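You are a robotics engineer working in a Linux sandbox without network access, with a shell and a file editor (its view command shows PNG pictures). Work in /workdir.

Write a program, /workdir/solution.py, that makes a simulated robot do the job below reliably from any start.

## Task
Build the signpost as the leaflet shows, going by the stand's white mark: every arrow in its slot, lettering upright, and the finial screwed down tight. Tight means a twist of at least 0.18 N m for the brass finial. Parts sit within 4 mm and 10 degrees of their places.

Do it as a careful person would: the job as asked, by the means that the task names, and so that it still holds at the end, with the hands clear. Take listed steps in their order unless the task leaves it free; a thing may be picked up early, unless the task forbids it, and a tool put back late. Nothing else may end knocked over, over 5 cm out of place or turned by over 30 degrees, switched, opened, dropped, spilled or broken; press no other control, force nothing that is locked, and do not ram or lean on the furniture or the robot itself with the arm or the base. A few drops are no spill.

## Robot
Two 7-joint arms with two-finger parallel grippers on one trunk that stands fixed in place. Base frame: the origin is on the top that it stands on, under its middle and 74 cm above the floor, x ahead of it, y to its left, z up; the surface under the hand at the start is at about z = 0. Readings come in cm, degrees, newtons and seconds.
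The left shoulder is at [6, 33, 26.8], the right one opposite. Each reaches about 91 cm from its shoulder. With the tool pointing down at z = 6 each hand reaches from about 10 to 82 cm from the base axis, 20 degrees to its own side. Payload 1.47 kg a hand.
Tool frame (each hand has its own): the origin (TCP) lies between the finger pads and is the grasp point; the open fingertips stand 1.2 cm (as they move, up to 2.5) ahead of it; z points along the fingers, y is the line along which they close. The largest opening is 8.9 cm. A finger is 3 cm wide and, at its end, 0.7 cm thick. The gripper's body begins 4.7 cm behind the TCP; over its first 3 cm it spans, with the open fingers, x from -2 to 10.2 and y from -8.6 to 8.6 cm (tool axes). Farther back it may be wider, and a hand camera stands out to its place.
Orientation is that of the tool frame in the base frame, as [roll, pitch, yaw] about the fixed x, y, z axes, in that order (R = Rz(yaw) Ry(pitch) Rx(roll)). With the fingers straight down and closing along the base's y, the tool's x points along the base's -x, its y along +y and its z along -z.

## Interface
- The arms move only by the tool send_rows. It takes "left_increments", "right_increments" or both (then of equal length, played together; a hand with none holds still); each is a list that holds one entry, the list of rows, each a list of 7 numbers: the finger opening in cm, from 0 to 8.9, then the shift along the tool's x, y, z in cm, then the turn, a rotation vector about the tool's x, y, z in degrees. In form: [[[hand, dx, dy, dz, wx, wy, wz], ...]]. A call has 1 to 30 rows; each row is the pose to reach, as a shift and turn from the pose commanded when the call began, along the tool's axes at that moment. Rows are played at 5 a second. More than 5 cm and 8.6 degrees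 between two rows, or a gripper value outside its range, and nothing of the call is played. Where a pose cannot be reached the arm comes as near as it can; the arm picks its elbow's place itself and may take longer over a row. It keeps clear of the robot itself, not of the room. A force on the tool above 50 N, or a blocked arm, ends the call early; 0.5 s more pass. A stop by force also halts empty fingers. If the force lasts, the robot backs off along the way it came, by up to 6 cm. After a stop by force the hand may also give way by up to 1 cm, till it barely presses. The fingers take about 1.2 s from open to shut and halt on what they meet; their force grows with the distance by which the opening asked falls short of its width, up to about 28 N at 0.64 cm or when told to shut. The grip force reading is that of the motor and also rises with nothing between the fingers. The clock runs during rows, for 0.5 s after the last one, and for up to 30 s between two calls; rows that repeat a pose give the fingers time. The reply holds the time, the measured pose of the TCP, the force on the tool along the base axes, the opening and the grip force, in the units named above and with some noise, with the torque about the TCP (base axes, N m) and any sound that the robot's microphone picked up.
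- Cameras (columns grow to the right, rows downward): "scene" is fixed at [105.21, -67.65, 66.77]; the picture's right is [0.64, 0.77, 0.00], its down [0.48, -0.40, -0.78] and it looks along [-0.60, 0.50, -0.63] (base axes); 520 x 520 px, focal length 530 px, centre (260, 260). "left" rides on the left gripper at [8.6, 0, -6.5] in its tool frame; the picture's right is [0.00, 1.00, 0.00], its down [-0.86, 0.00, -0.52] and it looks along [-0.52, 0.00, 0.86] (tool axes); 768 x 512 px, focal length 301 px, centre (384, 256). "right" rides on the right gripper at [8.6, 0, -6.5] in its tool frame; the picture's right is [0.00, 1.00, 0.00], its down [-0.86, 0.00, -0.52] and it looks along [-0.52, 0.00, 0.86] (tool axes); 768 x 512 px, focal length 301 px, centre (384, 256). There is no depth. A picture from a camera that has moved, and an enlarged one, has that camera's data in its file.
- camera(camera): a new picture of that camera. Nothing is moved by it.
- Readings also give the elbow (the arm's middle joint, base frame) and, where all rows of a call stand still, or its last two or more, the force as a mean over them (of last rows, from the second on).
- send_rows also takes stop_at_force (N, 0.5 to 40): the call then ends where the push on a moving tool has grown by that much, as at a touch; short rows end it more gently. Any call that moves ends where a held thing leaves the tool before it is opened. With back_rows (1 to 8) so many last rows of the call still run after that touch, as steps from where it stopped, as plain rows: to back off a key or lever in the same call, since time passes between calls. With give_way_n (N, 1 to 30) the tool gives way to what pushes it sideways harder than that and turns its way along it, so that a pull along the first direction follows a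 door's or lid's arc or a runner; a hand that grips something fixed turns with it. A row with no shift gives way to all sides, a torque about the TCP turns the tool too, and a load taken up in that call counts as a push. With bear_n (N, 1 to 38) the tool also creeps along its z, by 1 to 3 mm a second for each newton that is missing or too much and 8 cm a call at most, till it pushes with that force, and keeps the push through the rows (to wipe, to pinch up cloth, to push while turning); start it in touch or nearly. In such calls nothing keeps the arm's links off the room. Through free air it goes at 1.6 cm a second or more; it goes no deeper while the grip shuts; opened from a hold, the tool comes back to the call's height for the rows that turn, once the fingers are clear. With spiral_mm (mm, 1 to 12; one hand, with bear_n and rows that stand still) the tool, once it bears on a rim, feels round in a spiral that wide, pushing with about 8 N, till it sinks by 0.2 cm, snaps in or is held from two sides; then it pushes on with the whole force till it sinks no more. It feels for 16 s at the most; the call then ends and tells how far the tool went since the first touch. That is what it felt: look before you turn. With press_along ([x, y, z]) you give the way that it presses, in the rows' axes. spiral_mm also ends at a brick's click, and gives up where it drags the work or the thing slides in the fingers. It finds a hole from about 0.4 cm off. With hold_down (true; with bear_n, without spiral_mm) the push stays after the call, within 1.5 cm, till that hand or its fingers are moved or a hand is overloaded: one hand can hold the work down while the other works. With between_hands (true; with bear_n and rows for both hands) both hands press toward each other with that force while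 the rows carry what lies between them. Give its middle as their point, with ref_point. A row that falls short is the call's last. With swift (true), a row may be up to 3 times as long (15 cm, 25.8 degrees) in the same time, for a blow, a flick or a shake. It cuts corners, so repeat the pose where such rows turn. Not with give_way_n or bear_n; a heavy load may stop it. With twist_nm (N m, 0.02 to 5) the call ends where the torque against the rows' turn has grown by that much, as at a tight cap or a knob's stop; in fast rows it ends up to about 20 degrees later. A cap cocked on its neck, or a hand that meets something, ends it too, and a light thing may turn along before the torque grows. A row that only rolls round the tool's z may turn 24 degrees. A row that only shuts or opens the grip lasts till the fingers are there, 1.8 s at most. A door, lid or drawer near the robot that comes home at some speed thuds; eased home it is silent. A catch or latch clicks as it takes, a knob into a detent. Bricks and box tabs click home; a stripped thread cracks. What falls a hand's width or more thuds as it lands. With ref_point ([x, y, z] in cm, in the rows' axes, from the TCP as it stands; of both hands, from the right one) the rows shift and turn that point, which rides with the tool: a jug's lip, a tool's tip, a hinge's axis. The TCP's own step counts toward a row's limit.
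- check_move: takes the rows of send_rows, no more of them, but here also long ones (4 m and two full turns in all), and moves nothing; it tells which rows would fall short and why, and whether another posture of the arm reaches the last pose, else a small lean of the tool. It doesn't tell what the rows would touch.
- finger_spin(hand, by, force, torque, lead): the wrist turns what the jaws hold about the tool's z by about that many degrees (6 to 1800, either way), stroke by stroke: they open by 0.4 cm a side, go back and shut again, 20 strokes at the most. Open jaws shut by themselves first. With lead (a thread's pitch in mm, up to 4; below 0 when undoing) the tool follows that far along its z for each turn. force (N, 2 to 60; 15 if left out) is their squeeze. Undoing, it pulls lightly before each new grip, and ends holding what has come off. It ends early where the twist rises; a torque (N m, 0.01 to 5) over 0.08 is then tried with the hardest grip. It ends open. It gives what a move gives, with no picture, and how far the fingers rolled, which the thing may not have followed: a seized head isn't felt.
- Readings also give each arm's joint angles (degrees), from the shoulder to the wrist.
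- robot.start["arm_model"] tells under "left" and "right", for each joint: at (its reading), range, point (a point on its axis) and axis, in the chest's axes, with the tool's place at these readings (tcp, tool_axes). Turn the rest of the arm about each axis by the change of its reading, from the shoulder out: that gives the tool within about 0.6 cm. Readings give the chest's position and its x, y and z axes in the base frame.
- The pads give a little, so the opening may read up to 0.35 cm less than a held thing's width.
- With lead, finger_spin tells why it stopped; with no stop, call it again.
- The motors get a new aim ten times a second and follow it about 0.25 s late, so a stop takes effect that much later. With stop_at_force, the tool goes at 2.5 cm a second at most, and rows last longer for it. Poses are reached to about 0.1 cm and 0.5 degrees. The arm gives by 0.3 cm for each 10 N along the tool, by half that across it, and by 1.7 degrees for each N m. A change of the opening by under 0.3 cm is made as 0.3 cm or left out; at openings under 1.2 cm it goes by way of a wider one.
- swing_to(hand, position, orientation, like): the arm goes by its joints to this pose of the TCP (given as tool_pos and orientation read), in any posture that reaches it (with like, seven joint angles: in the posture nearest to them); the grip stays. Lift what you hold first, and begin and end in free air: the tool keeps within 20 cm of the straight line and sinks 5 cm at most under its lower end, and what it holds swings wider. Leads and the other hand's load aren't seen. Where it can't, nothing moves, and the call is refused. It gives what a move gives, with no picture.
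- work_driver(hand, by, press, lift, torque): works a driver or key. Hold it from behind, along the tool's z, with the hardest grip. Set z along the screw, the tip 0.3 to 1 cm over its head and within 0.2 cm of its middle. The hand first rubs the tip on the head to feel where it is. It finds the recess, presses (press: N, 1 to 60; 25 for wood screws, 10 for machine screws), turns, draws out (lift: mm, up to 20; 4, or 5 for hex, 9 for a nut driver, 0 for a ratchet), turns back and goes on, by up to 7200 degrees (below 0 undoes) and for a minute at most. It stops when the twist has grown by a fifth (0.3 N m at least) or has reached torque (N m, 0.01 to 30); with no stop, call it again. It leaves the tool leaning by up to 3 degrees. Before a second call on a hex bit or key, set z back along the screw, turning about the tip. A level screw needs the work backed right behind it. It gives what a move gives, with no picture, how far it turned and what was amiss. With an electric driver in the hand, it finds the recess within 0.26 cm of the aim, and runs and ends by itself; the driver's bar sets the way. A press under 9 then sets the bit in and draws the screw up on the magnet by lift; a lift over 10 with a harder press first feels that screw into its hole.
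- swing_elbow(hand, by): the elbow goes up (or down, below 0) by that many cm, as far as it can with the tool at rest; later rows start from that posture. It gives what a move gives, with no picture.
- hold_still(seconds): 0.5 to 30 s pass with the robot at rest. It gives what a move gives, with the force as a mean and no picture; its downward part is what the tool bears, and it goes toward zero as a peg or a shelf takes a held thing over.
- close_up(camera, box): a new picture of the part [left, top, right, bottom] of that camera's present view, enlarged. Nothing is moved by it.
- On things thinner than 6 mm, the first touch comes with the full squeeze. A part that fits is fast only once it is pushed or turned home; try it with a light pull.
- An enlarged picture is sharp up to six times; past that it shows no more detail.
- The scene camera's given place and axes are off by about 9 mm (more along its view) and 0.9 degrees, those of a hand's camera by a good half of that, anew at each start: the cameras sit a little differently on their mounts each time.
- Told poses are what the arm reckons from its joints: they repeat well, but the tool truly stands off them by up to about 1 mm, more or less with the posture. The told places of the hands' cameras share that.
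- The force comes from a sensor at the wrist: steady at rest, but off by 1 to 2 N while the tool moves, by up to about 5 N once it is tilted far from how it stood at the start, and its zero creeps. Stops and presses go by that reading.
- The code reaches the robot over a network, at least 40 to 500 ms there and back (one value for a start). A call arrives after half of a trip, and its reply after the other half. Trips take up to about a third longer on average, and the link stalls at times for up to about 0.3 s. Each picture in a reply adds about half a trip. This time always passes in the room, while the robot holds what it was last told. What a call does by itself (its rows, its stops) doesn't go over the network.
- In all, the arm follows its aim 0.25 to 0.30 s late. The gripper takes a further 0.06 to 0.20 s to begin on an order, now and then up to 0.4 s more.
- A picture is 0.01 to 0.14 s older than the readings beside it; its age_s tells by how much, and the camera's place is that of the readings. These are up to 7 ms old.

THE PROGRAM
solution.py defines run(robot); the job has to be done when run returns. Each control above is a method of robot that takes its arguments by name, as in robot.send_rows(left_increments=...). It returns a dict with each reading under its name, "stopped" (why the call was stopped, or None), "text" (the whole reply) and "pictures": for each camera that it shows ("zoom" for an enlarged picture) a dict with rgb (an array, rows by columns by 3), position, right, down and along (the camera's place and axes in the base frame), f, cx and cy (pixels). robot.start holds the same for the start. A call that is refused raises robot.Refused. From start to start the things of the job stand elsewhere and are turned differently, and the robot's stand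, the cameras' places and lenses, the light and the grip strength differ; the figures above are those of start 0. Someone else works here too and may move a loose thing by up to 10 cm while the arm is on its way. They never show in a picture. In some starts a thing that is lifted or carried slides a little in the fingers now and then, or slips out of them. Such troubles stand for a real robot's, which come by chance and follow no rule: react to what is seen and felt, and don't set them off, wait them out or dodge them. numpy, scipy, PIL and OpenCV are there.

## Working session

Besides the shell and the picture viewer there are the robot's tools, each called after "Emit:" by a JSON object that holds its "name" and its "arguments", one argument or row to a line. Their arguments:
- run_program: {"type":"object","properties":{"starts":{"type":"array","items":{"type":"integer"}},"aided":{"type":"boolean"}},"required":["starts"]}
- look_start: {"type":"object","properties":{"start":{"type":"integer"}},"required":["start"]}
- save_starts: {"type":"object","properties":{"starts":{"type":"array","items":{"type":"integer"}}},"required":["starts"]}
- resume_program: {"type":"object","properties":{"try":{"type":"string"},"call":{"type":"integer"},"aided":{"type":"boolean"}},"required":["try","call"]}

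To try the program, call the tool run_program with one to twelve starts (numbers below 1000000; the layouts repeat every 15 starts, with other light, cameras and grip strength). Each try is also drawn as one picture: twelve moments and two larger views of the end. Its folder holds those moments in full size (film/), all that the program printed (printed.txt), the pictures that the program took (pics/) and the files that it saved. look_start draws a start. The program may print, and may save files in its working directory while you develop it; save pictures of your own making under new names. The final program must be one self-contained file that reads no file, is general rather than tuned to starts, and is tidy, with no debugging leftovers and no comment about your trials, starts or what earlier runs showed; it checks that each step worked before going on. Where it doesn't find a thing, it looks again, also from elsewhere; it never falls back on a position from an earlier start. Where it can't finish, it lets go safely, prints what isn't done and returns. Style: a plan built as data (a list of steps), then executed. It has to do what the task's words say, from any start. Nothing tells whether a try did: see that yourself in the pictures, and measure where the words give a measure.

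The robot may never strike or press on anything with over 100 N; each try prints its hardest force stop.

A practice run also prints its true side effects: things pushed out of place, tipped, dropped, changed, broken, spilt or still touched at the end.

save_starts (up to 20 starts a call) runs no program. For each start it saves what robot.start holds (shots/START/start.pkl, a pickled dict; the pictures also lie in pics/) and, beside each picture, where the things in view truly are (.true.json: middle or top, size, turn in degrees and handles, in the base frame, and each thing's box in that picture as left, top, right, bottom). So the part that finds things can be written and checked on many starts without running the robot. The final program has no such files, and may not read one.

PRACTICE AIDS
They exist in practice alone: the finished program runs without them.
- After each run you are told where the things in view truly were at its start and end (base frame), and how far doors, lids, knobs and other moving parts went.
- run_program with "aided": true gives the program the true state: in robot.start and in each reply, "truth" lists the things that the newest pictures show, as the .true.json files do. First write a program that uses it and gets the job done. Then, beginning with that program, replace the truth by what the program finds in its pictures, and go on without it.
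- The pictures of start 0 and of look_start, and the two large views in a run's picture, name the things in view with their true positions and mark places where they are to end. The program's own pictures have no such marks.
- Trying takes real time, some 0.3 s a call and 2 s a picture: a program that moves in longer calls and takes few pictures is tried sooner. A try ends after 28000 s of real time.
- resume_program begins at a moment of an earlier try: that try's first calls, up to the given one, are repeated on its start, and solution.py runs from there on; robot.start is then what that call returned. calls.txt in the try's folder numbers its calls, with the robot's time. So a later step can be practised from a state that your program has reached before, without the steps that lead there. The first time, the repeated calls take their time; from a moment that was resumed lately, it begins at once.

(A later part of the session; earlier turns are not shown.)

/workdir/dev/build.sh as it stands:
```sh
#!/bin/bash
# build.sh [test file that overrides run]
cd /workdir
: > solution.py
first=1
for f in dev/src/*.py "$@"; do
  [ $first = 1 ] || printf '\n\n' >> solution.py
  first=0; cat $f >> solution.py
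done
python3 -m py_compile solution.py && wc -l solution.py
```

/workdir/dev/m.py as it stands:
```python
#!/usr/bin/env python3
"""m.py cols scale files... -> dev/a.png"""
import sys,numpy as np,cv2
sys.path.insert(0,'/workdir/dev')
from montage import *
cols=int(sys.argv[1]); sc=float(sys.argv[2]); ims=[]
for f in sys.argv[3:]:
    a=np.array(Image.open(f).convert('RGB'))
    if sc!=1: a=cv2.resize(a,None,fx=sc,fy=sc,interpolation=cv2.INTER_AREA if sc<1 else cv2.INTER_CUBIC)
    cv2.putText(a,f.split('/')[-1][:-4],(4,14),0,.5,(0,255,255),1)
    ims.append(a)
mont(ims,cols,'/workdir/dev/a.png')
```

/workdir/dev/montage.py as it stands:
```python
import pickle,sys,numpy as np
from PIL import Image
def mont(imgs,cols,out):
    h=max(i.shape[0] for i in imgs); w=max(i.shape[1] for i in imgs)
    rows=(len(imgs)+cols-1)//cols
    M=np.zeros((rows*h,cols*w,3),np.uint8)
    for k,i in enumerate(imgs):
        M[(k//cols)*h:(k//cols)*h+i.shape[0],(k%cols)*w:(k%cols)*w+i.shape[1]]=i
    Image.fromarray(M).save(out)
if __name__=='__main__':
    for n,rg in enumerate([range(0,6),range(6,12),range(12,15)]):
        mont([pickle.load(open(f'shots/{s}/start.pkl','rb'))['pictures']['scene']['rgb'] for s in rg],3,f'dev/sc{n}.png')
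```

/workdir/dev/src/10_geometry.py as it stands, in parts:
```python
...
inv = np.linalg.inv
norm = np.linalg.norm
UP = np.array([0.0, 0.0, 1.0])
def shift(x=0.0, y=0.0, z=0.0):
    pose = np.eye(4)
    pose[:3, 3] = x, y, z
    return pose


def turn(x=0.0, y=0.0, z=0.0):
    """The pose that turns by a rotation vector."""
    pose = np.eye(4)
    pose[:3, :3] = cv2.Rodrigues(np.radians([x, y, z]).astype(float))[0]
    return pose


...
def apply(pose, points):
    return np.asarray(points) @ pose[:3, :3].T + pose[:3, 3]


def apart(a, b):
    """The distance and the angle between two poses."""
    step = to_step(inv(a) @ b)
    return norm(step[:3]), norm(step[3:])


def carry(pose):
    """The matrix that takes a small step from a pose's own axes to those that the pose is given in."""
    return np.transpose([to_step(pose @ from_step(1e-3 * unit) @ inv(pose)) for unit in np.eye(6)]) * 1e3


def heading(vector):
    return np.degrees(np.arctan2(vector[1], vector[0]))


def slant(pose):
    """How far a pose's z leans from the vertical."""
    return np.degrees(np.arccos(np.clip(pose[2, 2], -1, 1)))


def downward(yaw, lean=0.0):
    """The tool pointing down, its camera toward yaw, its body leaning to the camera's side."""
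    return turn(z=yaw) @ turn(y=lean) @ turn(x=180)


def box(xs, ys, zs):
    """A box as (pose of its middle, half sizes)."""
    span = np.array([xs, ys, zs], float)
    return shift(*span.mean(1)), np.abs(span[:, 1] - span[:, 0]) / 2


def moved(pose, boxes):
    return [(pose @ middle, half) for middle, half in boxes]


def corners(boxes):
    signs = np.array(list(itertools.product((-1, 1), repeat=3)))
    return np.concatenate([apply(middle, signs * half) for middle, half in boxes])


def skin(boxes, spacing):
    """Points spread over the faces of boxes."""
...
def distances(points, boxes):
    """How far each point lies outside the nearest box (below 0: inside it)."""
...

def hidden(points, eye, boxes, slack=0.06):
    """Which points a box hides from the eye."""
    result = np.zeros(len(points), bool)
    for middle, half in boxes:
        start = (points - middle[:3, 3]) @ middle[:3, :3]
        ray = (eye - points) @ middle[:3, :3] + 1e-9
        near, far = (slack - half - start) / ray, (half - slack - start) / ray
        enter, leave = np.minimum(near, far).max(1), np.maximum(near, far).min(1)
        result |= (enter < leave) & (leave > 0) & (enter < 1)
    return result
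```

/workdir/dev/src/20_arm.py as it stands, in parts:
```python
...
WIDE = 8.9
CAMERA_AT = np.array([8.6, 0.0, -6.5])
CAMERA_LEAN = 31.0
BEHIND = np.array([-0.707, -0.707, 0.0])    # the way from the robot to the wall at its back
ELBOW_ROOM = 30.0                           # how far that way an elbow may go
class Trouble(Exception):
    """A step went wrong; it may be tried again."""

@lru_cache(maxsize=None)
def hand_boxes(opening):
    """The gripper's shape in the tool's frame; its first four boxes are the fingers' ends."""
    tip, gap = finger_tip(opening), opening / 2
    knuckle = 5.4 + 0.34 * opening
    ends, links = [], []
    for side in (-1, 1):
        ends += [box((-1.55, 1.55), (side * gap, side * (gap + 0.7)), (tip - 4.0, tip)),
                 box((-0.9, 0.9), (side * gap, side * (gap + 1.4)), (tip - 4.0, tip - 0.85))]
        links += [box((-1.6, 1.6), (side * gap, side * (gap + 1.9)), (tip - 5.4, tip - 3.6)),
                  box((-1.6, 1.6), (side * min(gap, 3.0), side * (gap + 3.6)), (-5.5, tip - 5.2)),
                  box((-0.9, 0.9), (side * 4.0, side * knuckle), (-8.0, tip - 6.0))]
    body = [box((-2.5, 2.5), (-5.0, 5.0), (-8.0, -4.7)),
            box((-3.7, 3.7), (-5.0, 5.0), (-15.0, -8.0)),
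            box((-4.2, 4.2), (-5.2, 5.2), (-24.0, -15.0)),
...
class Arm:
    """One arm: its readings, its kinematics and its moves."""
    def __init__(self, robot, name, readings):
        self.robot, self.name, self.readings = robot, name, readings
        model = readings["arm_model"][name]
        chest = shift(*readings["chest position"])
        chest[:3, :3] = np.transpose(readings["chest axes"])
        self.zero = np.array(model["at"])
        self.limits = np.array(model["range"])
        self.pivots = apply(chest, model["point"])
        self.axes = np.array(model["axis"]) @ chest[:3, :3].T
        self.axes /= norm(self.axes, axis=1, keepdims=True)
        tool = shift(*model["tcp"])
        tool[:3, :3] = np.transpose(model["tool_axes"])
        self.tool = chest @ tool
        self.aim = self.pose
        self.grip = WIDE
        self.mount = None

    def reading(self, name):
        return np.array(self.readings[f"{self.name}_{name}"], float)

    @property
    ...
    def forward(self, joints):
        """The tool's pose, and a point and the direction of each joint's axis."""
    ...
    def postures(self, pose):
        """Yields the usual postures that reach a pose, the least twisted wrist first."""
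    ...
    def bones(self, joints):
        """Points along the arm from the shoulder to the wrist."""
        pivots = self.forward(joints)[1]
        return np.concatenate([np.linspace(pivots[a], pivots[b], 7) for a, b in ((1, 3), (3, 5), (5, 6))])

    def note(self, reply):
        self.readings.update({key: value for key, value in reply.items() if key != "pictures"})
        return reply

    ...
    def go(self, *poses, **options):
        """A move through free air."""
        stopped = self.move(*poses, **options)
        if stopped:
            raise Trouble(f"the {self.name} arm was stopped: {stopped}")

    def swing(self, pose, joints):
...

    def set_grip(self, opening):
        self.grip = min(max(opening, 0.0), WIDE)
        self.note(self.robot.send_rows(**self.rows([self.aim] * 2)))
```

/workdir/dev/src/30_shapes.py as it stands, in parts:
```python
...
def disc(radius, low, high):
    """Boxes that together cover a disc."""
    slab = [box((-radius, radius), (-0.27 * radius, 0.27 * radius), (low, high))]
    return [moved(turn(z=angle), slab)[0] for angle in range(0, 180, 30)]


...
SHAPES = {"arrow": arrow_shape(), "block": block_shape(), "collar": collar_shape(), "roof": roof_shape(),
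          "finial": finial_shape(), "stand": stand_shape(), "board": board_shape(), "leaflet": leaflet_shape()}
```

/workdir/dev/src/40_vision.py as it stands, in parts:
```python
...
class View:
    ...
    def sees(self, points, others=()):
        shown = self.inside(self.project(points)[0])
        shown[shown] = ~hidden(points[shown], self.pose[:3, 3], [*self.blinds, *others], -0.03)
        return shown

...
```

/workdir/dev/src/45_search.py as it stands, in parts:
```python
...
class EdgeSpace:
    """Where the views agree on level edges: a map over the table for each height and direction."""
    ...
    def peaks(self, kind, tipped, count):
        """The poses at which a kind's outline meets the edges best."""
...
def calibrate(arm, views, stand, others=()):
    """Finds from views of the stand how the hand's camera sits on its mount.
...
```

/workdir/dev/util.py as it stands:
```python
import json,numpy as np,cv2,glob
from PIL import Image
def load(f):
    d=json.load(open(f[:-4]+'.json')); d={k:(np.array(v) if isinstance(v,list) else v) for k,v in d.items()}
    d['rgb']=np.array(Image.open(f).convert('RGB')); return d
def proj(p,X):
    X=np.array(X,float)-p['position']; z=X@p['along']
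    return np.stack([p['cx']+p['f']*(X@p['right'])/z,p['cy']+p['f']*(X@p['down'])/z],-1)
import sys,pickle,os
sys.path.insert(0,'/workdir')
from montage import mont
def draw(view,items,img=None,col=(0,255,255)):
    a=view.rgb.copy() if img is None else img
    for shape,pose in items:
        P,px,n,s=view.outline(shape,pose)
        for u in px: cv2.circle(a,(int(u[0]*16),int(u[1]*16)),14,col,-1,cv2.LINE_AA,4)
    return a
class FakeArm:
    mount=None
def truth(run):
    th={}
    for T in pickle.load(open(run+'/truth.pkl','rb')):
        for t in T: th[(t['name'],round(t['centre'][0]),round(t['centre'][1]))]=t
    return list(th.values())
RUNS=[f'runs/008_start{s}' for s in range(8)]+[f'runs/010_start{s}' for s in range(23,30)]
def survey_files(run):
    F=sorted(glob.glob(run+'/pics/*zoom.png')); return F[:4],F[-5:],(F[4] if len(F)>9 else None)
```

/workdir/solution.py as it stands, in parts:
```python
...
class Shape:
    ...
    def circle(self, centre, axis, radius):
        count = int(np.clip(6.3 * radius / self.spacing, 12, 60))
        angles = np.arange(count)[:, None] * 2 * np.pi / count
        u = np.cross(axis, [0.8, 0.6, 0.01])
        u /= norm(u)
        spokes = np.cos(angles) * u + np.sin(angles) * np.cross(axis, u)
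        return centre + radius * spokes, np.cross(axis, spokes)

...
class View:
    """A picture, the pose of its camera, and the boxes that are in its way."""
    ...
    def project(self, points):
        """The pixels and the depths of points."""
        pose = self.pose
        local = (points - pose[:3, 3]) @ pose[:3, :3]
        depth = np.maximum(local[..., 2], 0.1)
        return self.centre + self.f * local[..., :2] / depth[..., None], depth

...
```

View /workdir/dev/a.png

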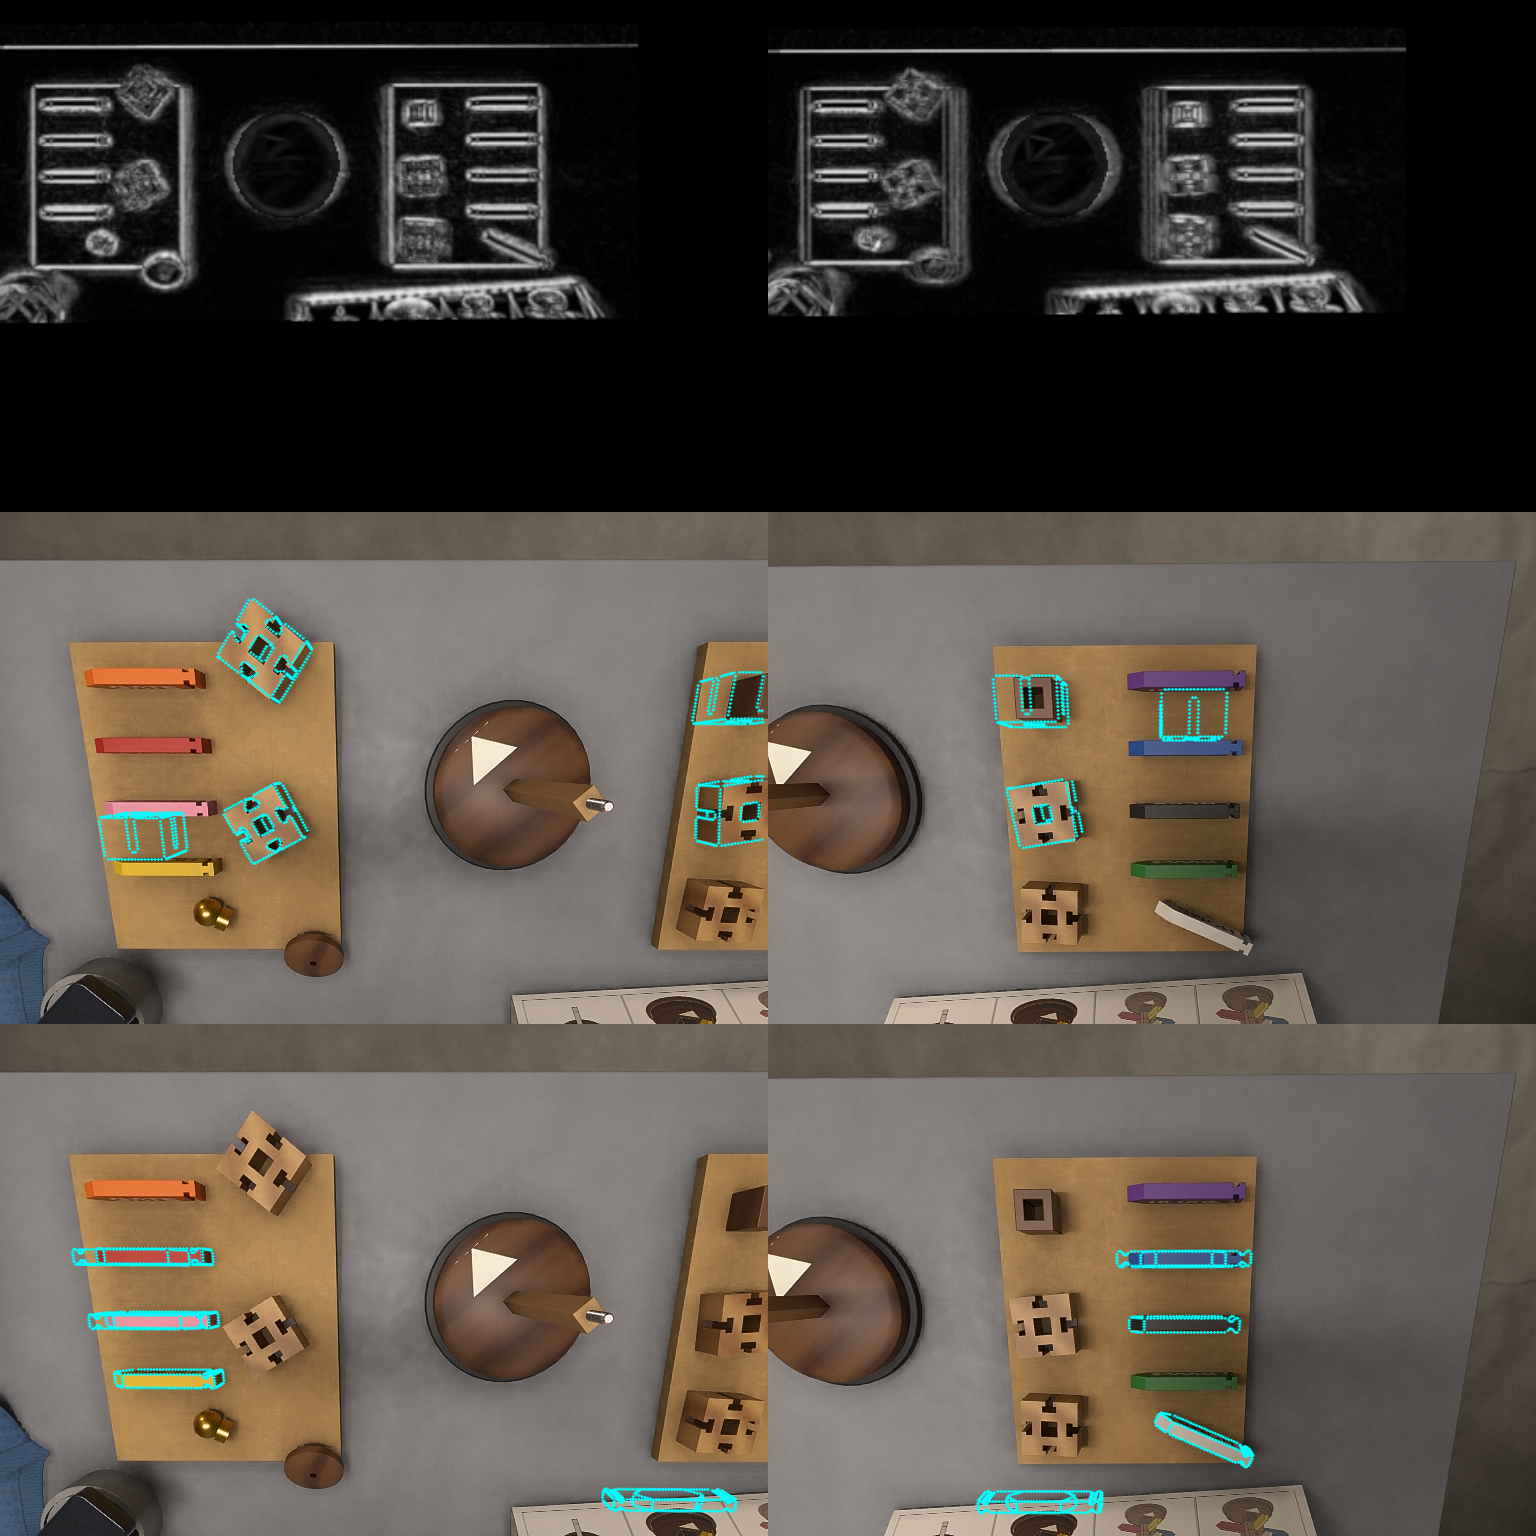

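```bash
cd /workdir && python3 - <<'EOF'
p='dev/src/20_arm.py'; s=open(p).read()
s=s.replace('''CAMERA_LEAN = 31.0
''','''SIGHT_LEAN = 14.0                           # from the tool's z to the middle of what the fingers leave in view
''')
s=s.replace('''@lru_cache(maxsize=None)
def hand_points(opening):
    boxes = hand_boxes(opening)
    return np.r_[skin(boxes[:4], 0.6), skin(boxes[4:], 1.3)]
''','''@lru_cache(maxsize=None)
def hand_points(opening):
    boxes = hand_boxes(opening)
    return np.r_[skin(boxes[:4], 0.35), skin(boxes[4:], 0.85)]


def facing(eye, target, yaw):
    """The tool's pose in which its camera looks from the eye at the target and stands out toward yaw."""
    along = unit(target - eye)
    right = unit(np.cross(along, level(yaw)))
    pose = shift(*eye)
    pose[:3, :3] = np.c_[np.cross(right, along), right, along]
    return pose @ turn(y=SIGHT_LEAN) @ shift(*-CAMERA_AT)
''')
s=s.replace('''        self.mount = None

''','''        self.mount = None
        self.lens = View(readings["pictures"][name])
        self.lens.told = inv(self.pose) @ self.lens.told

''',1)
s=s.replace('''    def set_grip(self, opening):''','''    def picture(self, target, width):
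        """A view that spans the width about a point."""
        pixel, depth = self.lens.project(apply(inv(self.pose), target))
        size = np.clip(width * self.lens.f / depth, 128, self.lens.size[0]) * np.array([1, 2 / 3])
        corner = np.clip(pixel - size / 2, 0, self.lens.size - size)
        reply = self.note(self.robot.close_up(camera=self.name, box=np.r_[corner, corner + size].round().tolist()))
        return View(reply["pictures"]["zoom"], self, moved(self.pose, hand_boxes(round(self.opening, 1))))

    def set_grip(self, opening):''')
open(p,'w').write(s)
p='dev/src/10_geometry.py'; s=open(p).read()
s=s.replace('''def heading(vector):''','''def unit(vector):
    return vector / norm(vector)


def level(angle):
    """The level direction with that heading."""
    return np.array([np.cos(np.radians(angle)), np.sin(np.radians(angle)), 0.0])


def heading(vector):''')
s=s.replace("1e-3 * unit) @ inv(pose)) for unit in","1e-3 * axis) @ inv(pose)) for axis in")
i=s.index('def hidden')
s=s[:i]+'''def crossing(points, rays, middle, half):
    """At which multiples of their rays lines from the points enter and leave a box."""
    start, rays = (points - middle[:3, 3]) @ middle[:3, :3], rays @ middle[:3, :3] + 1e-9
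    near, far = (-half - start) / rays, (half - start) / rays
    return np.minimum(near, far).max(-1), np.maximum(near, far).min(-1)


def hidden(points, eye, boxes, slack=0.06):
    """Which points a box hides from the eye."""
    result = np.zeros(len(points), bool)
    for middle, half in boxes:
        enter, leave = crossing(points, eye - points, middle, half - slack)
        result |= (enter < leave) & (leave > 0) & (enter < 1)
    return result
'''
open(p,'w').write(s)
EOF
dev/build.sh; cat > dev/e11.py <<'EOF'
from util import *
from solution import *
st=pickle.load(open('shots/0/start.pkl','rb')); R=Arm(None,'right',st); L=Arm(None,'left',st)
ts=lambda t,s,z:np.array([(t+s)*.707,(t-s)*.707,z])
for eye,tg in [((33,4,48),(19,10)),((33,32,50),(19,36)),((30,62,46),(19,66)),((8,12,52),(21,10)),((6,42,54),(21,38)),((8,72,50),(21,66)),((22,60,46),(-10,66))]:
    out=[]
    for yaw in (45,0,90,-45,135,225):
        T=facing(ts(*eye),ts(*tg,13 if tg[0]<0 else 0),yaw); q=next(R.postures(T),None)
        if q is not None: out.append((yaw,round(T[2,3]),round(180-slant(T)),q.round().astype(int).tolist()))
    print(eye,out[:2],[o[0] for o in out])
for a,ps in ((R,[(30,-55,44),(25,-58,44),(35,-50,46)]),(L,[(28,50,40)])):
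    for p in ps:
        for yaw in (0,180,-90): print(a.name,p,yaw,[q.round() for q in a.postures(shift(*p)@downward(yaw))])
print(R.limits)
EOF
python3 dev/e11.py; python3 dev/m.py 2 1.3 shots/2/pics/*scene.png shots/11/pics/*scene.png
```

```text
816 solution.py
(33, 4, 48) [(45, 42, 7, [75, 11, 0, 71, -5, 104, 30]), (0, 41, 18, [82, 40, -1, 27, -12, 127, 75])] [45, 0, 90, 135]
(33, 32, 50) [(45, 44, 5, [41, -3, 0, 86, -5, 99, -4]), (0, 43, 16, [52, 4, 1, 79, -14, 104, 49])] [45, 0, 90, -45]
(30, 62, 46) [(45, 39, 5, [6, 10, 0, 78, -3, 88, -39]), (0, 39, 15, [16, 5, 1, 87, -15, 84, 16])] [45, 0, -45]
(8, 12, 52) [(45, 42, 28, [104, -55, -3, 134, -24, 83, 57]), (0, 43, 25, [100, -36, 2, 120, -23, 89, 103])] [45, 0, 90, -45, 135, 225]
(6, 42, 54) [(45, 44, 30, [-15, -55, 0, 131, 27, 92, -55]), (0, 45, 26, [-18, -64, 11, 130, 27, 92, -3])] [45, 0, 90, -45, 135, 225]
(8, 72, 50) [(45, 40, 29, [-30, -1, -1, 94, 29, 86, -77]), (0, 41, 24, [-22, -15, 0, 108, 21, 75, -23])] [45, 0, 90, -45]
(22, 60, 46) [(45, 45, 31, [11, 13, 2, 66, -27, 119, -39]), (0, 42, 40, [22, 7, 2, 82, -34, 114, 19])] [45, 0, -45]
right (30, -55, 44) 0 [array([-43., -25.,  -0., 106.,  -0.,  99., -43.])]
right (30, -55, 44) 180 [array([-43., -25.,  -0., 106.,  -0.,  99., 137.]), array([ 113.,  -85.,  -10.,   91.,  -61.,  169., -128.])]
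right (30, -55, 44) -90 [array([-43., -25.,  -0., 106.,  -0.,  99.,  47.])]
right (25, -58, 44) 0 [array([-53., -27.,  -0., 107.,  -0., 100., -53.])]
right (25, -58, 44) 180 [array([-53., -27.,  -0., 107.,  -0., 100., 127.])]
right (25, -58, 44) -90 [array([-53., -27.,  -0., 107.,  -0., 100.,  37.])]
right (35, -50, 46) 0 [array([-30., -22.,  -0., 100.,  -0., 102., -30.])]
right (35, -50, 46) 180 [array([-30., -22.,  -0., 100.,  -0., 102., 150.])]
right (35, -50, 46) -90 [array([-30., -22.,  -0., 100.,  -0., 102.,  60.])]
left (28, 50, 40) 0 [array([-38., -36.,   0., 121.,   0.,  96., -38.])]
left (28, 50, 40) 180 [array([-38., -36.,   0., 121.,   0.,  96., 142.]), array([  51.,  -64.,  -36.,  116.,  -37.,  118., -166.])]
left (28, 50, 40) -90 [array([ -38.,  -36.,    0.,  120.,    0.,   96., -128.]), array([-145.,  -76.,   33.,  114.,   44.,  131.,  166.])]
[[-175.  175.]
 [-116.  118.]
 [-175.  175.]
 [  -3.  181.]
 [-175.  175.]
 [ -95.  178.]
 [-175.  175.]]
```

View /workdir/dev/a.png

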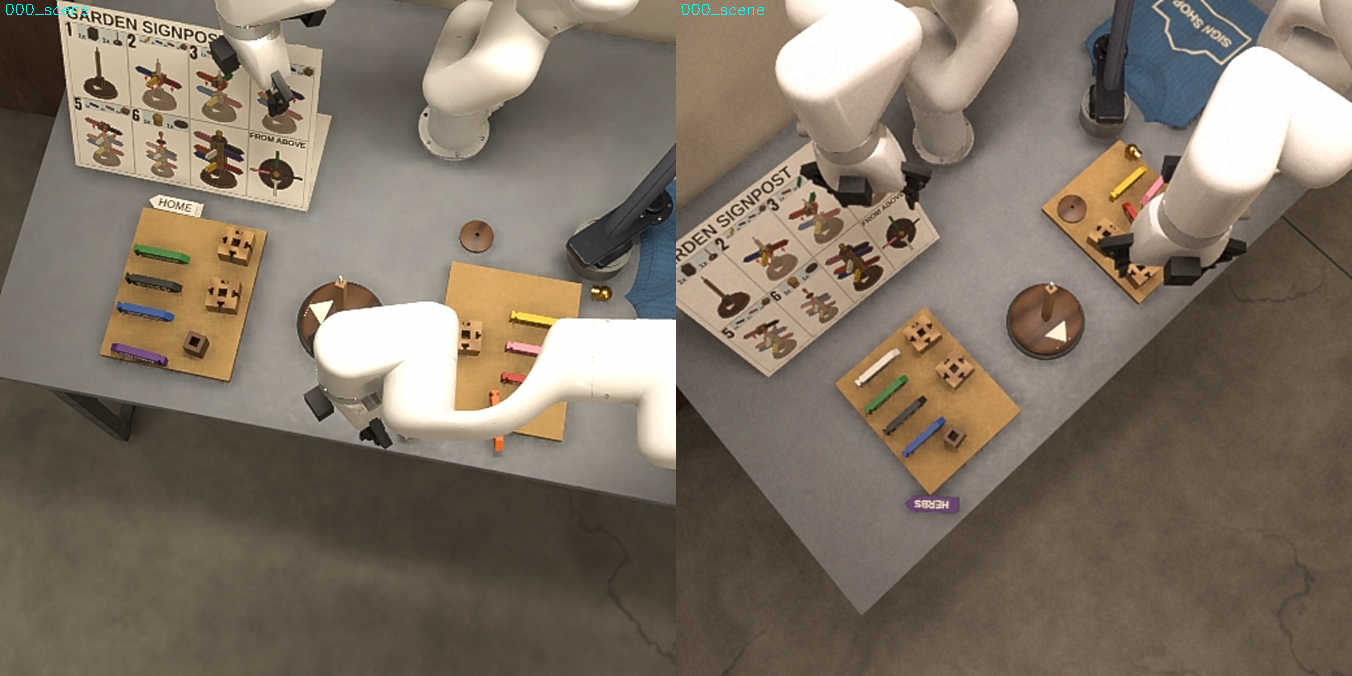

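```bash
cd /workdir && cat > dev/e12.py <<'EOF'
from util import *
from solution import *
ims=[]
for s in (0,1,2,4,5,7,9,11,12,13,14,3):
    v=View(load(glob.glob(f'shots/{s}/pics/*scene.png')[0])); a=cv2.resize(v.rgb,None,fx=2,fy=2)
    for z in range(0,70,10):
        u=v.project(np.array([0,0,z],float))[0]*2; cv2.circle(a,tuple(u.astype(int)),3,(0,255,255),-1)
    c=(v.project(np.array([0,0,20.]))[0]*2).astype(int); a=cv2.copyMakeBorder(a,600,600,600,600,0)[c[1]+400:c[1]+800,c[0]+420:c[0]+780]
    ims.append(a.copy())
mont(ims,4,'dev/a.png')
EOF
python3 dev/e12.py
```

```text
(no output)
```

View /workdir/dev/a.png

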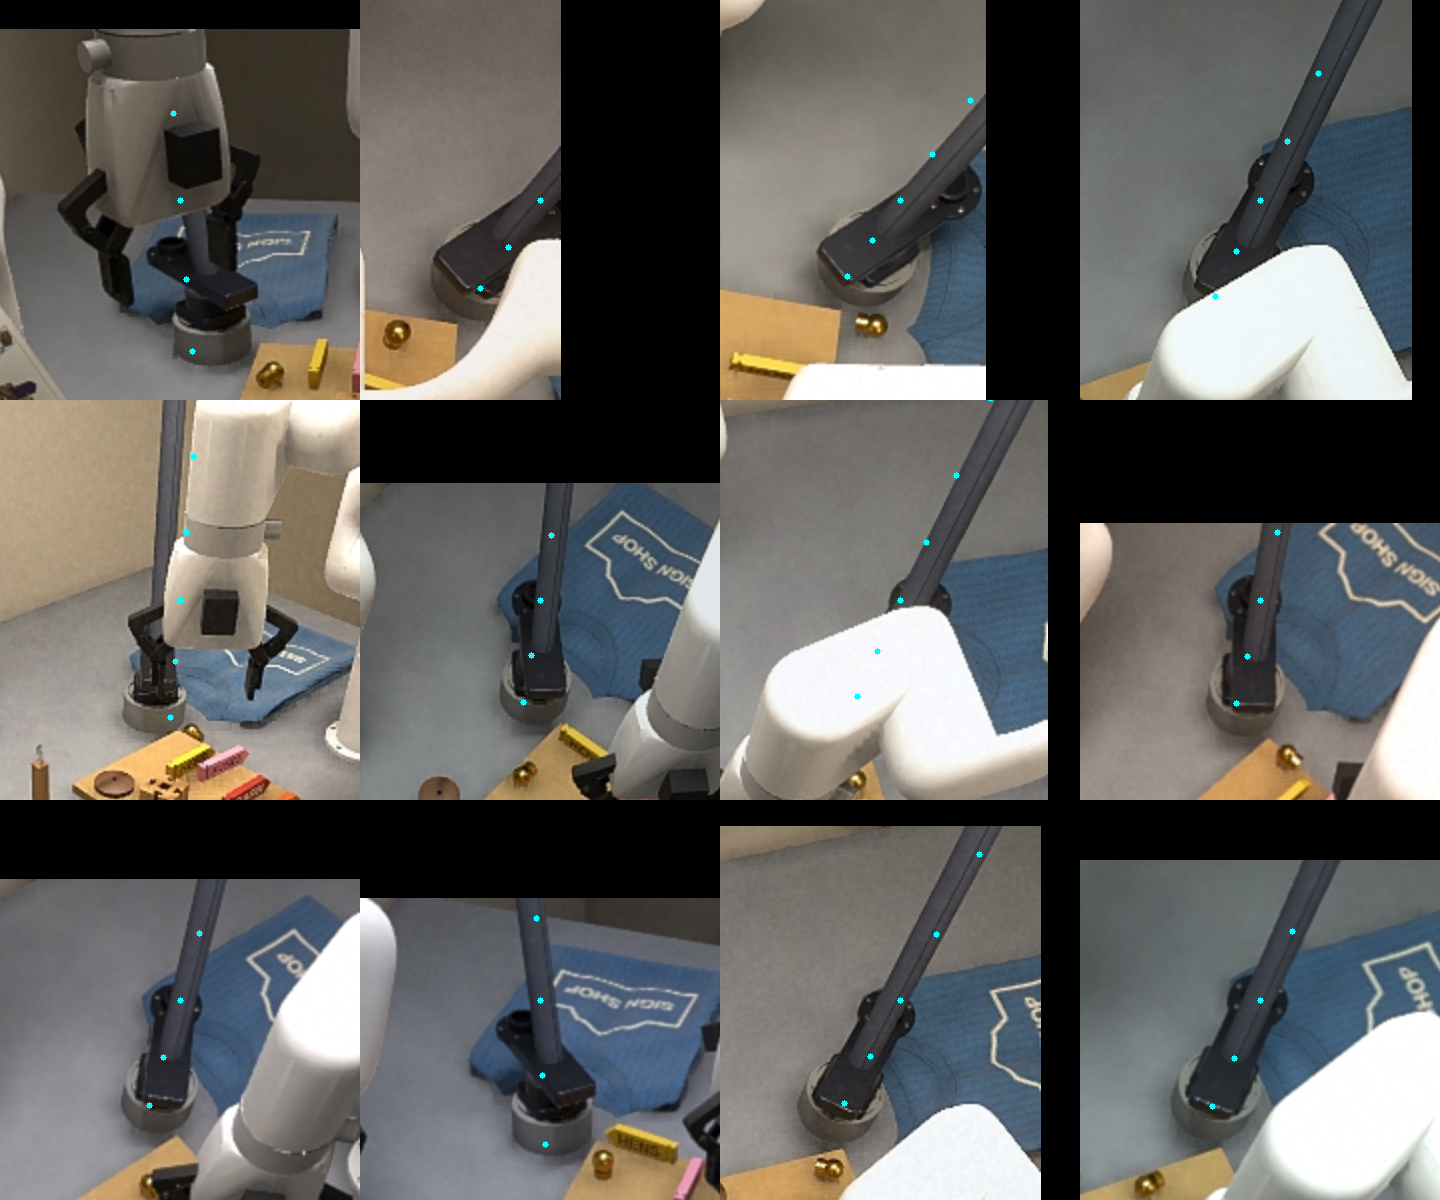

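```bash
cd /workdir
python3 - <<'EOF'
p='dev/src/40_vision.py'; s=open(p).read()
s=s.replace('''        shown[shown] = ~hidden(points[shown], self.pose[:3, 3], [*self.blinds, *others], -0.03)
''','''        eye = self.pose[:3, 3]
        shown[shown] = ~(hidden(points[shown], eye, self.blinds, -0.03) | hidden(points[shown], eye, others, 0.12))
''')
open(p,'w').write(s)
EOF
cat > dev/src/50_scene.py <<'EOF'
# ---------------------------------------------------------------- what is on the table

COUNTS = {"stand": 1, "board": 2, "block": 4, "arrow": 9, "collar": 1, "roof": 1, "finial": 1}
PARTS = ("block", "arrow", "collar", "roof", "finial")
TRUNK = [box((-2.4, 2.4), (-2.4, 2.4), (0, 120)), box((-12, 6.3), (-3.3, 3.3), (0, 11)), *disc(5.5, 0, 6)]


@dataclass(eq=False)
class Thing:
    kind: str
    pose: np.ndarray
    colour: str = ""
    seat: np.ndarray = None     # its pose in the stand's frame, once it is on the stand
    read: bool = False          # whether an arrow's lettering has told its top from its bottom

    def __str__(self):
        return f"{self.colour} {self.kind}".strip()

    @property
    def shape(self):
        return SHAPES[self.kind]

    @property
    def at(self):
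        return self.pose[:3, 3]


class Scene:
    """The things as they were last seen."""

    def __init__(self):
        self.things = []

    def all(self, *kinds):
        return [thing for thing in self.things if thing.kind in kinds]

    @property
    def stand(self):
        return next(iter(self.all("stand")), None)

    def put_stand(self, pose):
        self.stand.pose = pose
        for thing in self.things:
            if thing.seat is not None:
                thing.pose = pose @ thing.seat

    def bulk(self, *but):
        """The room that is taken, as boxes."""
        return TRUNK + [part for thing in self.things if thing not in but
                        for part in moved(thing.pose, thing.shape.bulk)]

    def blinds(self, pose, *but):
        """The boxes that may hide a thing at that pose."""
        near = [thing for thing in self.things if thing not in but and
                (thing.kind in ("stand", "board", "leaflet") or norm(thing.at - pose[:3, 3]) < 14 + thing.at[2])]
        return TRUNK[:2] + [part for thing in near for part in moved(thing.pose, thing.shape.bulk)]
EOF
cat > dev/src/70_builder.py <<'EOF'
# ---------------------------------------------------------------- getting about and looking

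SAFE = 28.5                 # above this height the hand is clear of everything on the table
PARKING = {"left": shift(28, 50, 42) @ downward(0), "right": shift(32, -53, 45) @ downward(0)}
HOME = {"left": shift(42, 18, 44) @ downward(0), "right": shift(42, -22, 44) @ downward(0)}
# Where the camera stands to look the table over, and where it looks.
SURVEY = [((26, 20, 48), (20.5, 6.5, 0)), ((46, 1, 50), (39, -12, 0)), ((65, -22.5, 46), (60, -33, 0)),
          ((56.5, -45, 50), (61.5, -32, 0)), ((34, -25.5, 54), (42, -12, 0)), ((15.5, -4, 52), (22, 8, 0))]
LEAFLET_VIEW = ((60, -31, 46), (40, -54, 13))


class Worker:
    """Moves the arms about above the table and keeps the scene up to date."""

    def __init__(self, robot):
        readings = dict(robot.start)
        self.right, self.left = self.arms = [Arm(robot, name, readings) for name in ("right", "left")]
        self.scene = Scene()

    def posture(self, arm, pose, room):
        """Joint angles that reach a pose with the arm clear of the boxes, or None."""
        return next((joints for joints in arm.postures(pose) if distances(arm.bones(joints), room).min() > 6), None)

    def travel(self, arm, pose, joints):
        """Swings the arm from one high pose to another."""
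        arm.swing(pose, joints)

    def park(self, arm):
        if apart(arm.aim, PARKING[arm.name])[0] > 1:
            self.travel(arm, PARKING[arm.name], next(arm.postures(PARKING[arm.name])))

    def look(self, arm, eye, target, width, yaw):
        """A view of the target from the eye, or from as near to it as the arm gets."""
        eye, target, room = np.array(eye, float), np.array(target, float), self.scene.bulk()
        inward = unit((arm.pivots[1] - eye) * [1, 1, 0])
        for pull, twist in itertools.product((0, 5, 10, 16, 23), (0, 30, -30, 60, -60, 100, -100, 140, -140, 180)):
            pose = facing(eye + pull * inward, target, yaw + twist)
            hand = apply(pose, corners(hand_boxes(WIDE)))
            if hand[:, 2].min() < SAFE or norm(hand[:, :2], axis=1).min() < 7:
                continue
            joints = self.posture(arm, pose, room)
            if joints is not None:
                self.travel(arm, pose, joints)
                return arm.picture(target, width)
        raise Trouble(f"the {arm.name} camera can't be brought to look at {target.round()}")

    def circle_stand(self, arm):
        """Views of the stand from several sides."""
        middle = self.scene.stand.at + 10 * UP
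        ahead = heading(middle - arm.pivots[1])
        return [self.look(arm, middle + 38 * (turn(z=ahead + side) @ turn(y=tilt))[:3, 2], middle, 36, ahead + side)
                for side, tilt in ((100, 10), (10, -8), (10, 30), (-80, 10), (-160, 22))]
EOF
cat > dev/t_survey.py <<'EOF'
import pickle
def run(robot):
    w=Worker(robot); T=[]
    for a in w.arms: a.go(shift(z=40-a.aim[2,3])@a.aim)
    w.park(w.left); V=[]
    for i,(e,t) in enumerate(SURVEY):
        V.append(w.look(w.right,e,t,72,45)); T.append(w.right.readings['truth'])
        if i==2: lv=w.look(w.right,*LEAFLET_VIEW,72,45); T.append(w.right.readings['truth'])
    w.scene.things.append(Thing('stand',next(EdgeSpace(V,.45).peaks('stand',False,1))[0]))
    C=w.circle_stand(w.right)
    st=calibrate(w.right,C,w.scene.stand.pose); print(None if st is None else st[:3,3].round(2))
    pickle.dump(T,open('truth.pkl','wb'))
EOF
dev/build.sh dev/t_survey.py
```

```text
943 solution.py
```

Emit:
{"name": "run_program", "arguments": {
  "starts": [32],
  "aided": true
}}

```text
start 32: the program crashed; ended at 26 s after 16 calls; force stops 0; side effects: none; picture: runs/011_start32/film.png
truly, at the start (base frame, cm): signpost stand middle [43.0, -13.9, 11.6], turned 32.0 degrees; post collar middle [65.1, -23.4, 3.7], turned -146.0 degrees; slotted block middle [56.9, -28.1, 3.4], turned 138.0 degrees; slotted block middle [42.6, 6.0, 2.6], turned 88.0 degrees; slotted block middle [50.4, -34.4, 3.4], turned 131.0 degrees; slotted block middle [28.3, 0.0, 3.4], turned 141.0 degrees; arrow sign middle [23.8, 12.0, 3.0], turned 135.0 degrees; arrow sign middle [69.0, -33.1, 3.0], turned 134.0 degrees; arrow sign middle [16.4, 4.6, 3.0], turned 135.0 degrees; arrow sign middle [61.6, -40.3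, 3.0], turned 134.0 degrees; arrow sign middle [32.2, 14.0, 3.0], turned 59.0 degrees; arrow sign middle [73.8, -27.6, 3.0], turned -50.0 degrees; arrow sign middle [54.9, -47.8, 0.6], turned -47.0 degrees; arrow sign middle [20.1, 8.3, 3.0], turned 135.0 degrees; arrow sign middle [65.3, -36.7, 3.0], turned 134.0 degrees; post roof middle [15.1, -13.9, 0.7], turned 37.0 degrees
truly, at the end (base frame, cm): signpost stand middle [43.0, -13.9, 11.6], turned 32.0 degrees; post collar middle [65.1, -23.4, 3.7], turned -146.0 degrees; slotted block middle [56.9, -28.1, 3.4], turned 138.0 degrees; slotted block middle [42.6, 6.0, 2.6], turned 88.0 degrees; slotted block middle [50.4, -34.4, 3.4], turned 131.0 degrees; slotted block middle [28.3, 0.0, 3.4], turned 141.0 degrees; arrow sign middle [23.8, 12.0, 3.0], turned 135.0 degrees; arrow sign middle [69.0, -33.1, 3.0], turned 134.0 degrees; arrow sign middle [16.4, 4.6, 3.0], turned 135.0 degrees; arrow sign middle [61.6, -40.3, 3.0], turned 134.0 degrees; arrow sign middle [32.2, 14.0, 3.0], turned 59.0 degrees; arrow sign middle [73.8, -27.6, 3.0], turned -50.0 degrees; arrow sign middle [54.9, -47.8, 0.6], turned -47.0 degrees; arrow sign middle [20.1, 8.3, 3.0], turned 135.0 degrees; arrow sign middle [65.3, -36.7, 3.0], turned 134.0 degrees; post roof middle [15.1, -13.9, 0.7], turned 37.0 degrees
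Traceback (most recent call last):
  File "solution.py", line 938, in run
    V.append(w.look(w.right,e,t,72,45)); T.append(w.right.readings['truth'])
             ~~~~~~^^^^^^^^^^^^^^^^^^^
  File "solution.py", line 920, in look
    self.travel(arm, pose, joints)
    ~~~~~~~~~~~^^^^^^^^^^^^^^^^^^^
  File "solution.py", line 903, in travel
    arm.swing(pose, joints)
    ~~~~~~~~~^^^^^^^^^^^^^^
  File "solution.py", line 325, in swing
    raise Trouble(f"the {self.name} arm was stopped: {reply['stopped']}")
<run_path>.Trouble: the right arm was stopped: stopped (right hand): the arm was blocked (forearm on something outside); the commanded pose is now the measured one
```

```bash
cd /workdir && cat runs/011_start32/calls.txt | tail -5; ls runs/011_start32/film; python3 dev/m.py 2 1 $(ls runs/011_start32/film/*.png | tail -4)
```

```text
12 20.0 s swing_to
13 20.3 s close_up
14 22.6 s swing_to
15 22.9 s close_up
16 26.1 s swing_to
00_0s.png
01_0s.png
02_5s.png
03_5s.png
04_12s.png
05_12s.png
06_20s.png
07_20s.png
08_26s.png
09_26s.png
10_26s.png
11_26s.png
```

View /workdir/dev/a.png

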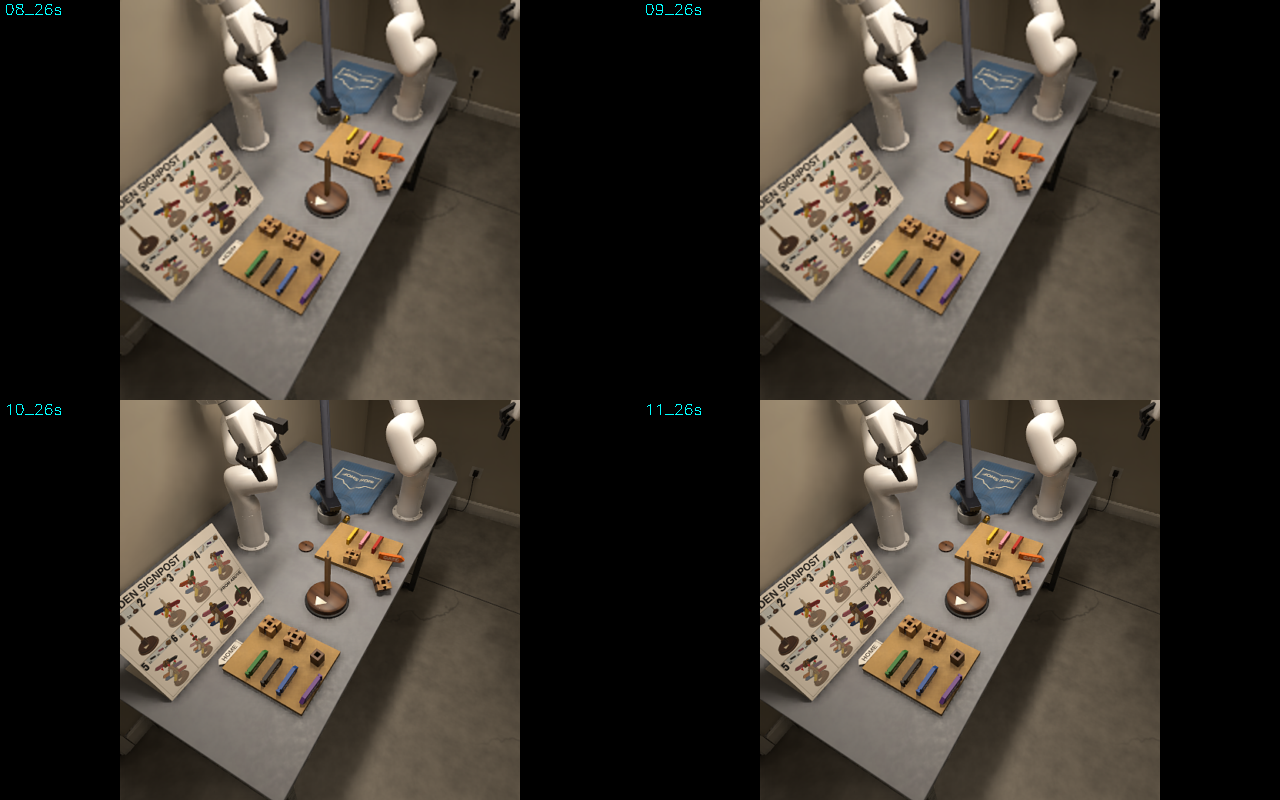

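```bash
cd /workdir && python3 - <<'EOF'
p='dev/src/70_builder.py'; s=open(p).read()
i=s.index('    def travel('); j=s.index('    def park(')
s=s[:i]+'''    def travel(self, arm, pose, joints):
        """Swings the arm from one high pose to another, by way of neutral postures where the way is not free."""
        tall = [part for part in self.scene.bulk() if corners([part])[:, 2].max() > 9]
        hand = np.r_[skin(hand_boxes(round(arm.grip)), 2.5), arm.load_points()]

        def leeway(start, end):
            least = 0.0
            for between in np.linspace(start, end, int(np.abs(end - start).max() / 7) + 3)[1:-1]:
                tool, pivots, _ = arm.forward(between)
                points = apply(tool, hand)
                least = min(least, ELBOW_ROOM + 1.5 - pivots[3] @ BEHIND, points[:, 2].min() - 16,
                            distances(points, tall).min() - 3, distances(arm.bones(between), tall).min() - 7)
            return least

        inward, roll = -np.sign(arm.pivots[0, 1]), (arm.joints[6] + joints[6]) / 2
        neutral = [np.array([inward * angle, -10, 0, 92, 0, 102, roll]) for angle in (20, 45, -5, 62, -30)]
        best = (-np.inf, ())
        for vias in itertools.chain([()], zip(neutral), itertools.permutations(neutral[1:], 2)):
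            stops = [arm.joints, *vias, joints]
            best = max(best, (min(map(leeway, stops, stops[1:])), vias), key=lambda way: way[0] - 0.3 * len(way[1]))
            if best[0] > -0.3:
                break
        for via in best[1]:
            arm.swing(arm.forward(via)[0], via)
        arm.swing(pose, joints)

'''+s[j:]
s=s.replace('''HOME = {"left": shift(42, 18, 44) @ downward(0), "right": shift(42, -22, 44) @ downward(0)}
''','')
s=s.replace("((34, -25.5, 54), (42, -12, 0)), ((15.5, -4, 52), (22, 8, 0))","((38, -26, 52), (43, -13, 0)), ((18, -3, 50), (22, 8, 0))")
open(p,'w').write(s)
p='dev/src/20_arm.py'; s=open(p).read()
s=s.replace('''        self.mount = None
''','''        self.mount = None
        self.load, self.hold = None, None       # the thing in the fingers, and its pose in the tool's frame
''',1)
s=s.replace('''    def note(self, reply):''','''    def load_points(self):
        return apply(self.hold, self.load.shape.hull) if self.load else np.zeros((0, 3))

    def note(self, reply):''')
open(p,'w').write(s)
EOF
dev/build.sh dev/t_survey.py; python3 - <<'EOF'
import sys; sys.path.insert(0,'/workdir/dev')
from util import *
from solution import *
st=pickle.load(open('shots/0/start.pkl','rb')); R=Arm(None,'right',st); L=Arm(None,'left',st)
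for a in (20,45,-5,62,-30):
    T,p,_=R.forward(np.array([a,-10,0,92,0,102,0.])); print(T[:3,3].round(),round(slant(T)),p[3].round(),L.forward(np.array([-a,-10,0,92,0,102,0.]))[0][:3,3].round())
EOF
```

```text
968 solution.py
[ 42. -20.  44.] 176 [  6. -33.  57.] [42. 46. 44.]
[33. -6. 44.] 176 [  6. -33.  57.] [33. 60. 44.]
[ 45. -36.  44.] 176 [  6. -33.  57.] [45. 30. 44.]
[24.  1. 44.] 176 [  6. -33.  57.] [24. 67. 44.]
[ 40. -52.  44.] 176 [  6. -33.  57.] [40. 14. 44.]
```

Emit:
{"name": "run_program", "arguments": {
  "starts": [32],
  "aided": true
}}

```text
start 32: the program ran to its end; ended at 49 s after 29 calls; force stops 0; side effects: none; picture: runs/012_start32/film.png
truly, at the start (base frame, cm): signpost stand middle [43.0, -13.9, 11.6], turned 32.0 degrees; post collar middle [65.1, -23.4, 3.7], turned -146.0 degrees; slotted block middle [56.9, -28.1, 3.4], turned 138.0 degrees; slotted block middle [42.6, 6.0, 2.6], turned 88.0 degrees; slotted block middle [50.4, -34.4, 3.4], turned 131.0 degrees; slotted block middle [28.3, 0.0, 3.4], turned 141.0 degrees; arrow sign middle [23.8, 12.0, 3.0], turned 135.0 degrees; arrow sign middle [69.0, -33.1, 3.0], turned 134.0 degrees; arrow sign middle [16.4, 4.6, 3.0], turned 135.0 degrees; arrow sign middle [61.6, -40.3, 3.0], turned 134.0 degrees; arrow sign middle [32.2, 14.0, 3.0], turned 59.0 degrees; arrow sign middle [73.8, -27.6, 3.0], turned -50.0 degrees; arrow sign middle [54.9, -47.8, 0.6], turned -47.0 degrees; arrow sign middle [20.1, 8.3, 3.0], turned 135.0 degrees; arrow sign middle [65.3, -36.7, 3.0], turned 134.0 degrees; post roof middle [15.1, -13.9, 0.7], turned 37.0 degrees
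truly, at the end (base frame, cm): signpost stand middle [43.0, -13.9, 11.6], turned 32.0 degrees; post collar middle [65.1, -23.4, 3.7], turned -146.0 degrees; slotted block middle [56.9, -28.1, 3.4], turned 138.0 degrees; slotted block middle [42.6, 6.0, 2.6], turned 88.0 degrees; slotted block middle [50.4, -34.4, 3.4], turned 131.0 degrees; slotted block middle [28.3, 0.0, 3.4], turned 141.0 degrees; arrow sign middle [23.8, 12.0, 3.0], turned 135.0 degrees; arrow sign middle [69.0, -33.1, 3.0], turned 134.0 degrees; arrow sign middle [16.4, 4.6, 3.0], turned 135.0 degrees; arrow sign middle [61.6, -40.3, 3.0], turned 134.0 degrees; arrow sign middle [32.2, 14.0, 3.0], turned 59.0 degrees; arrow sign middle [73.8, -27.6, 3.0], turned -50.0 degrees; arrow sign middle [54.9, -47.8, 0.6], turned -47.0 degrees; arrow sign middle [20.1, 8.3, 3.0], turned 135.0 degrees; arrow sign middle [65.3, -36.7, 3.0], turned 134.0 degrees; post roof middle [15.1, -13.9, 0.7], turned 37.0 degrees
[ 4.298e+01 -1.391e+01  3.000e-02]
```

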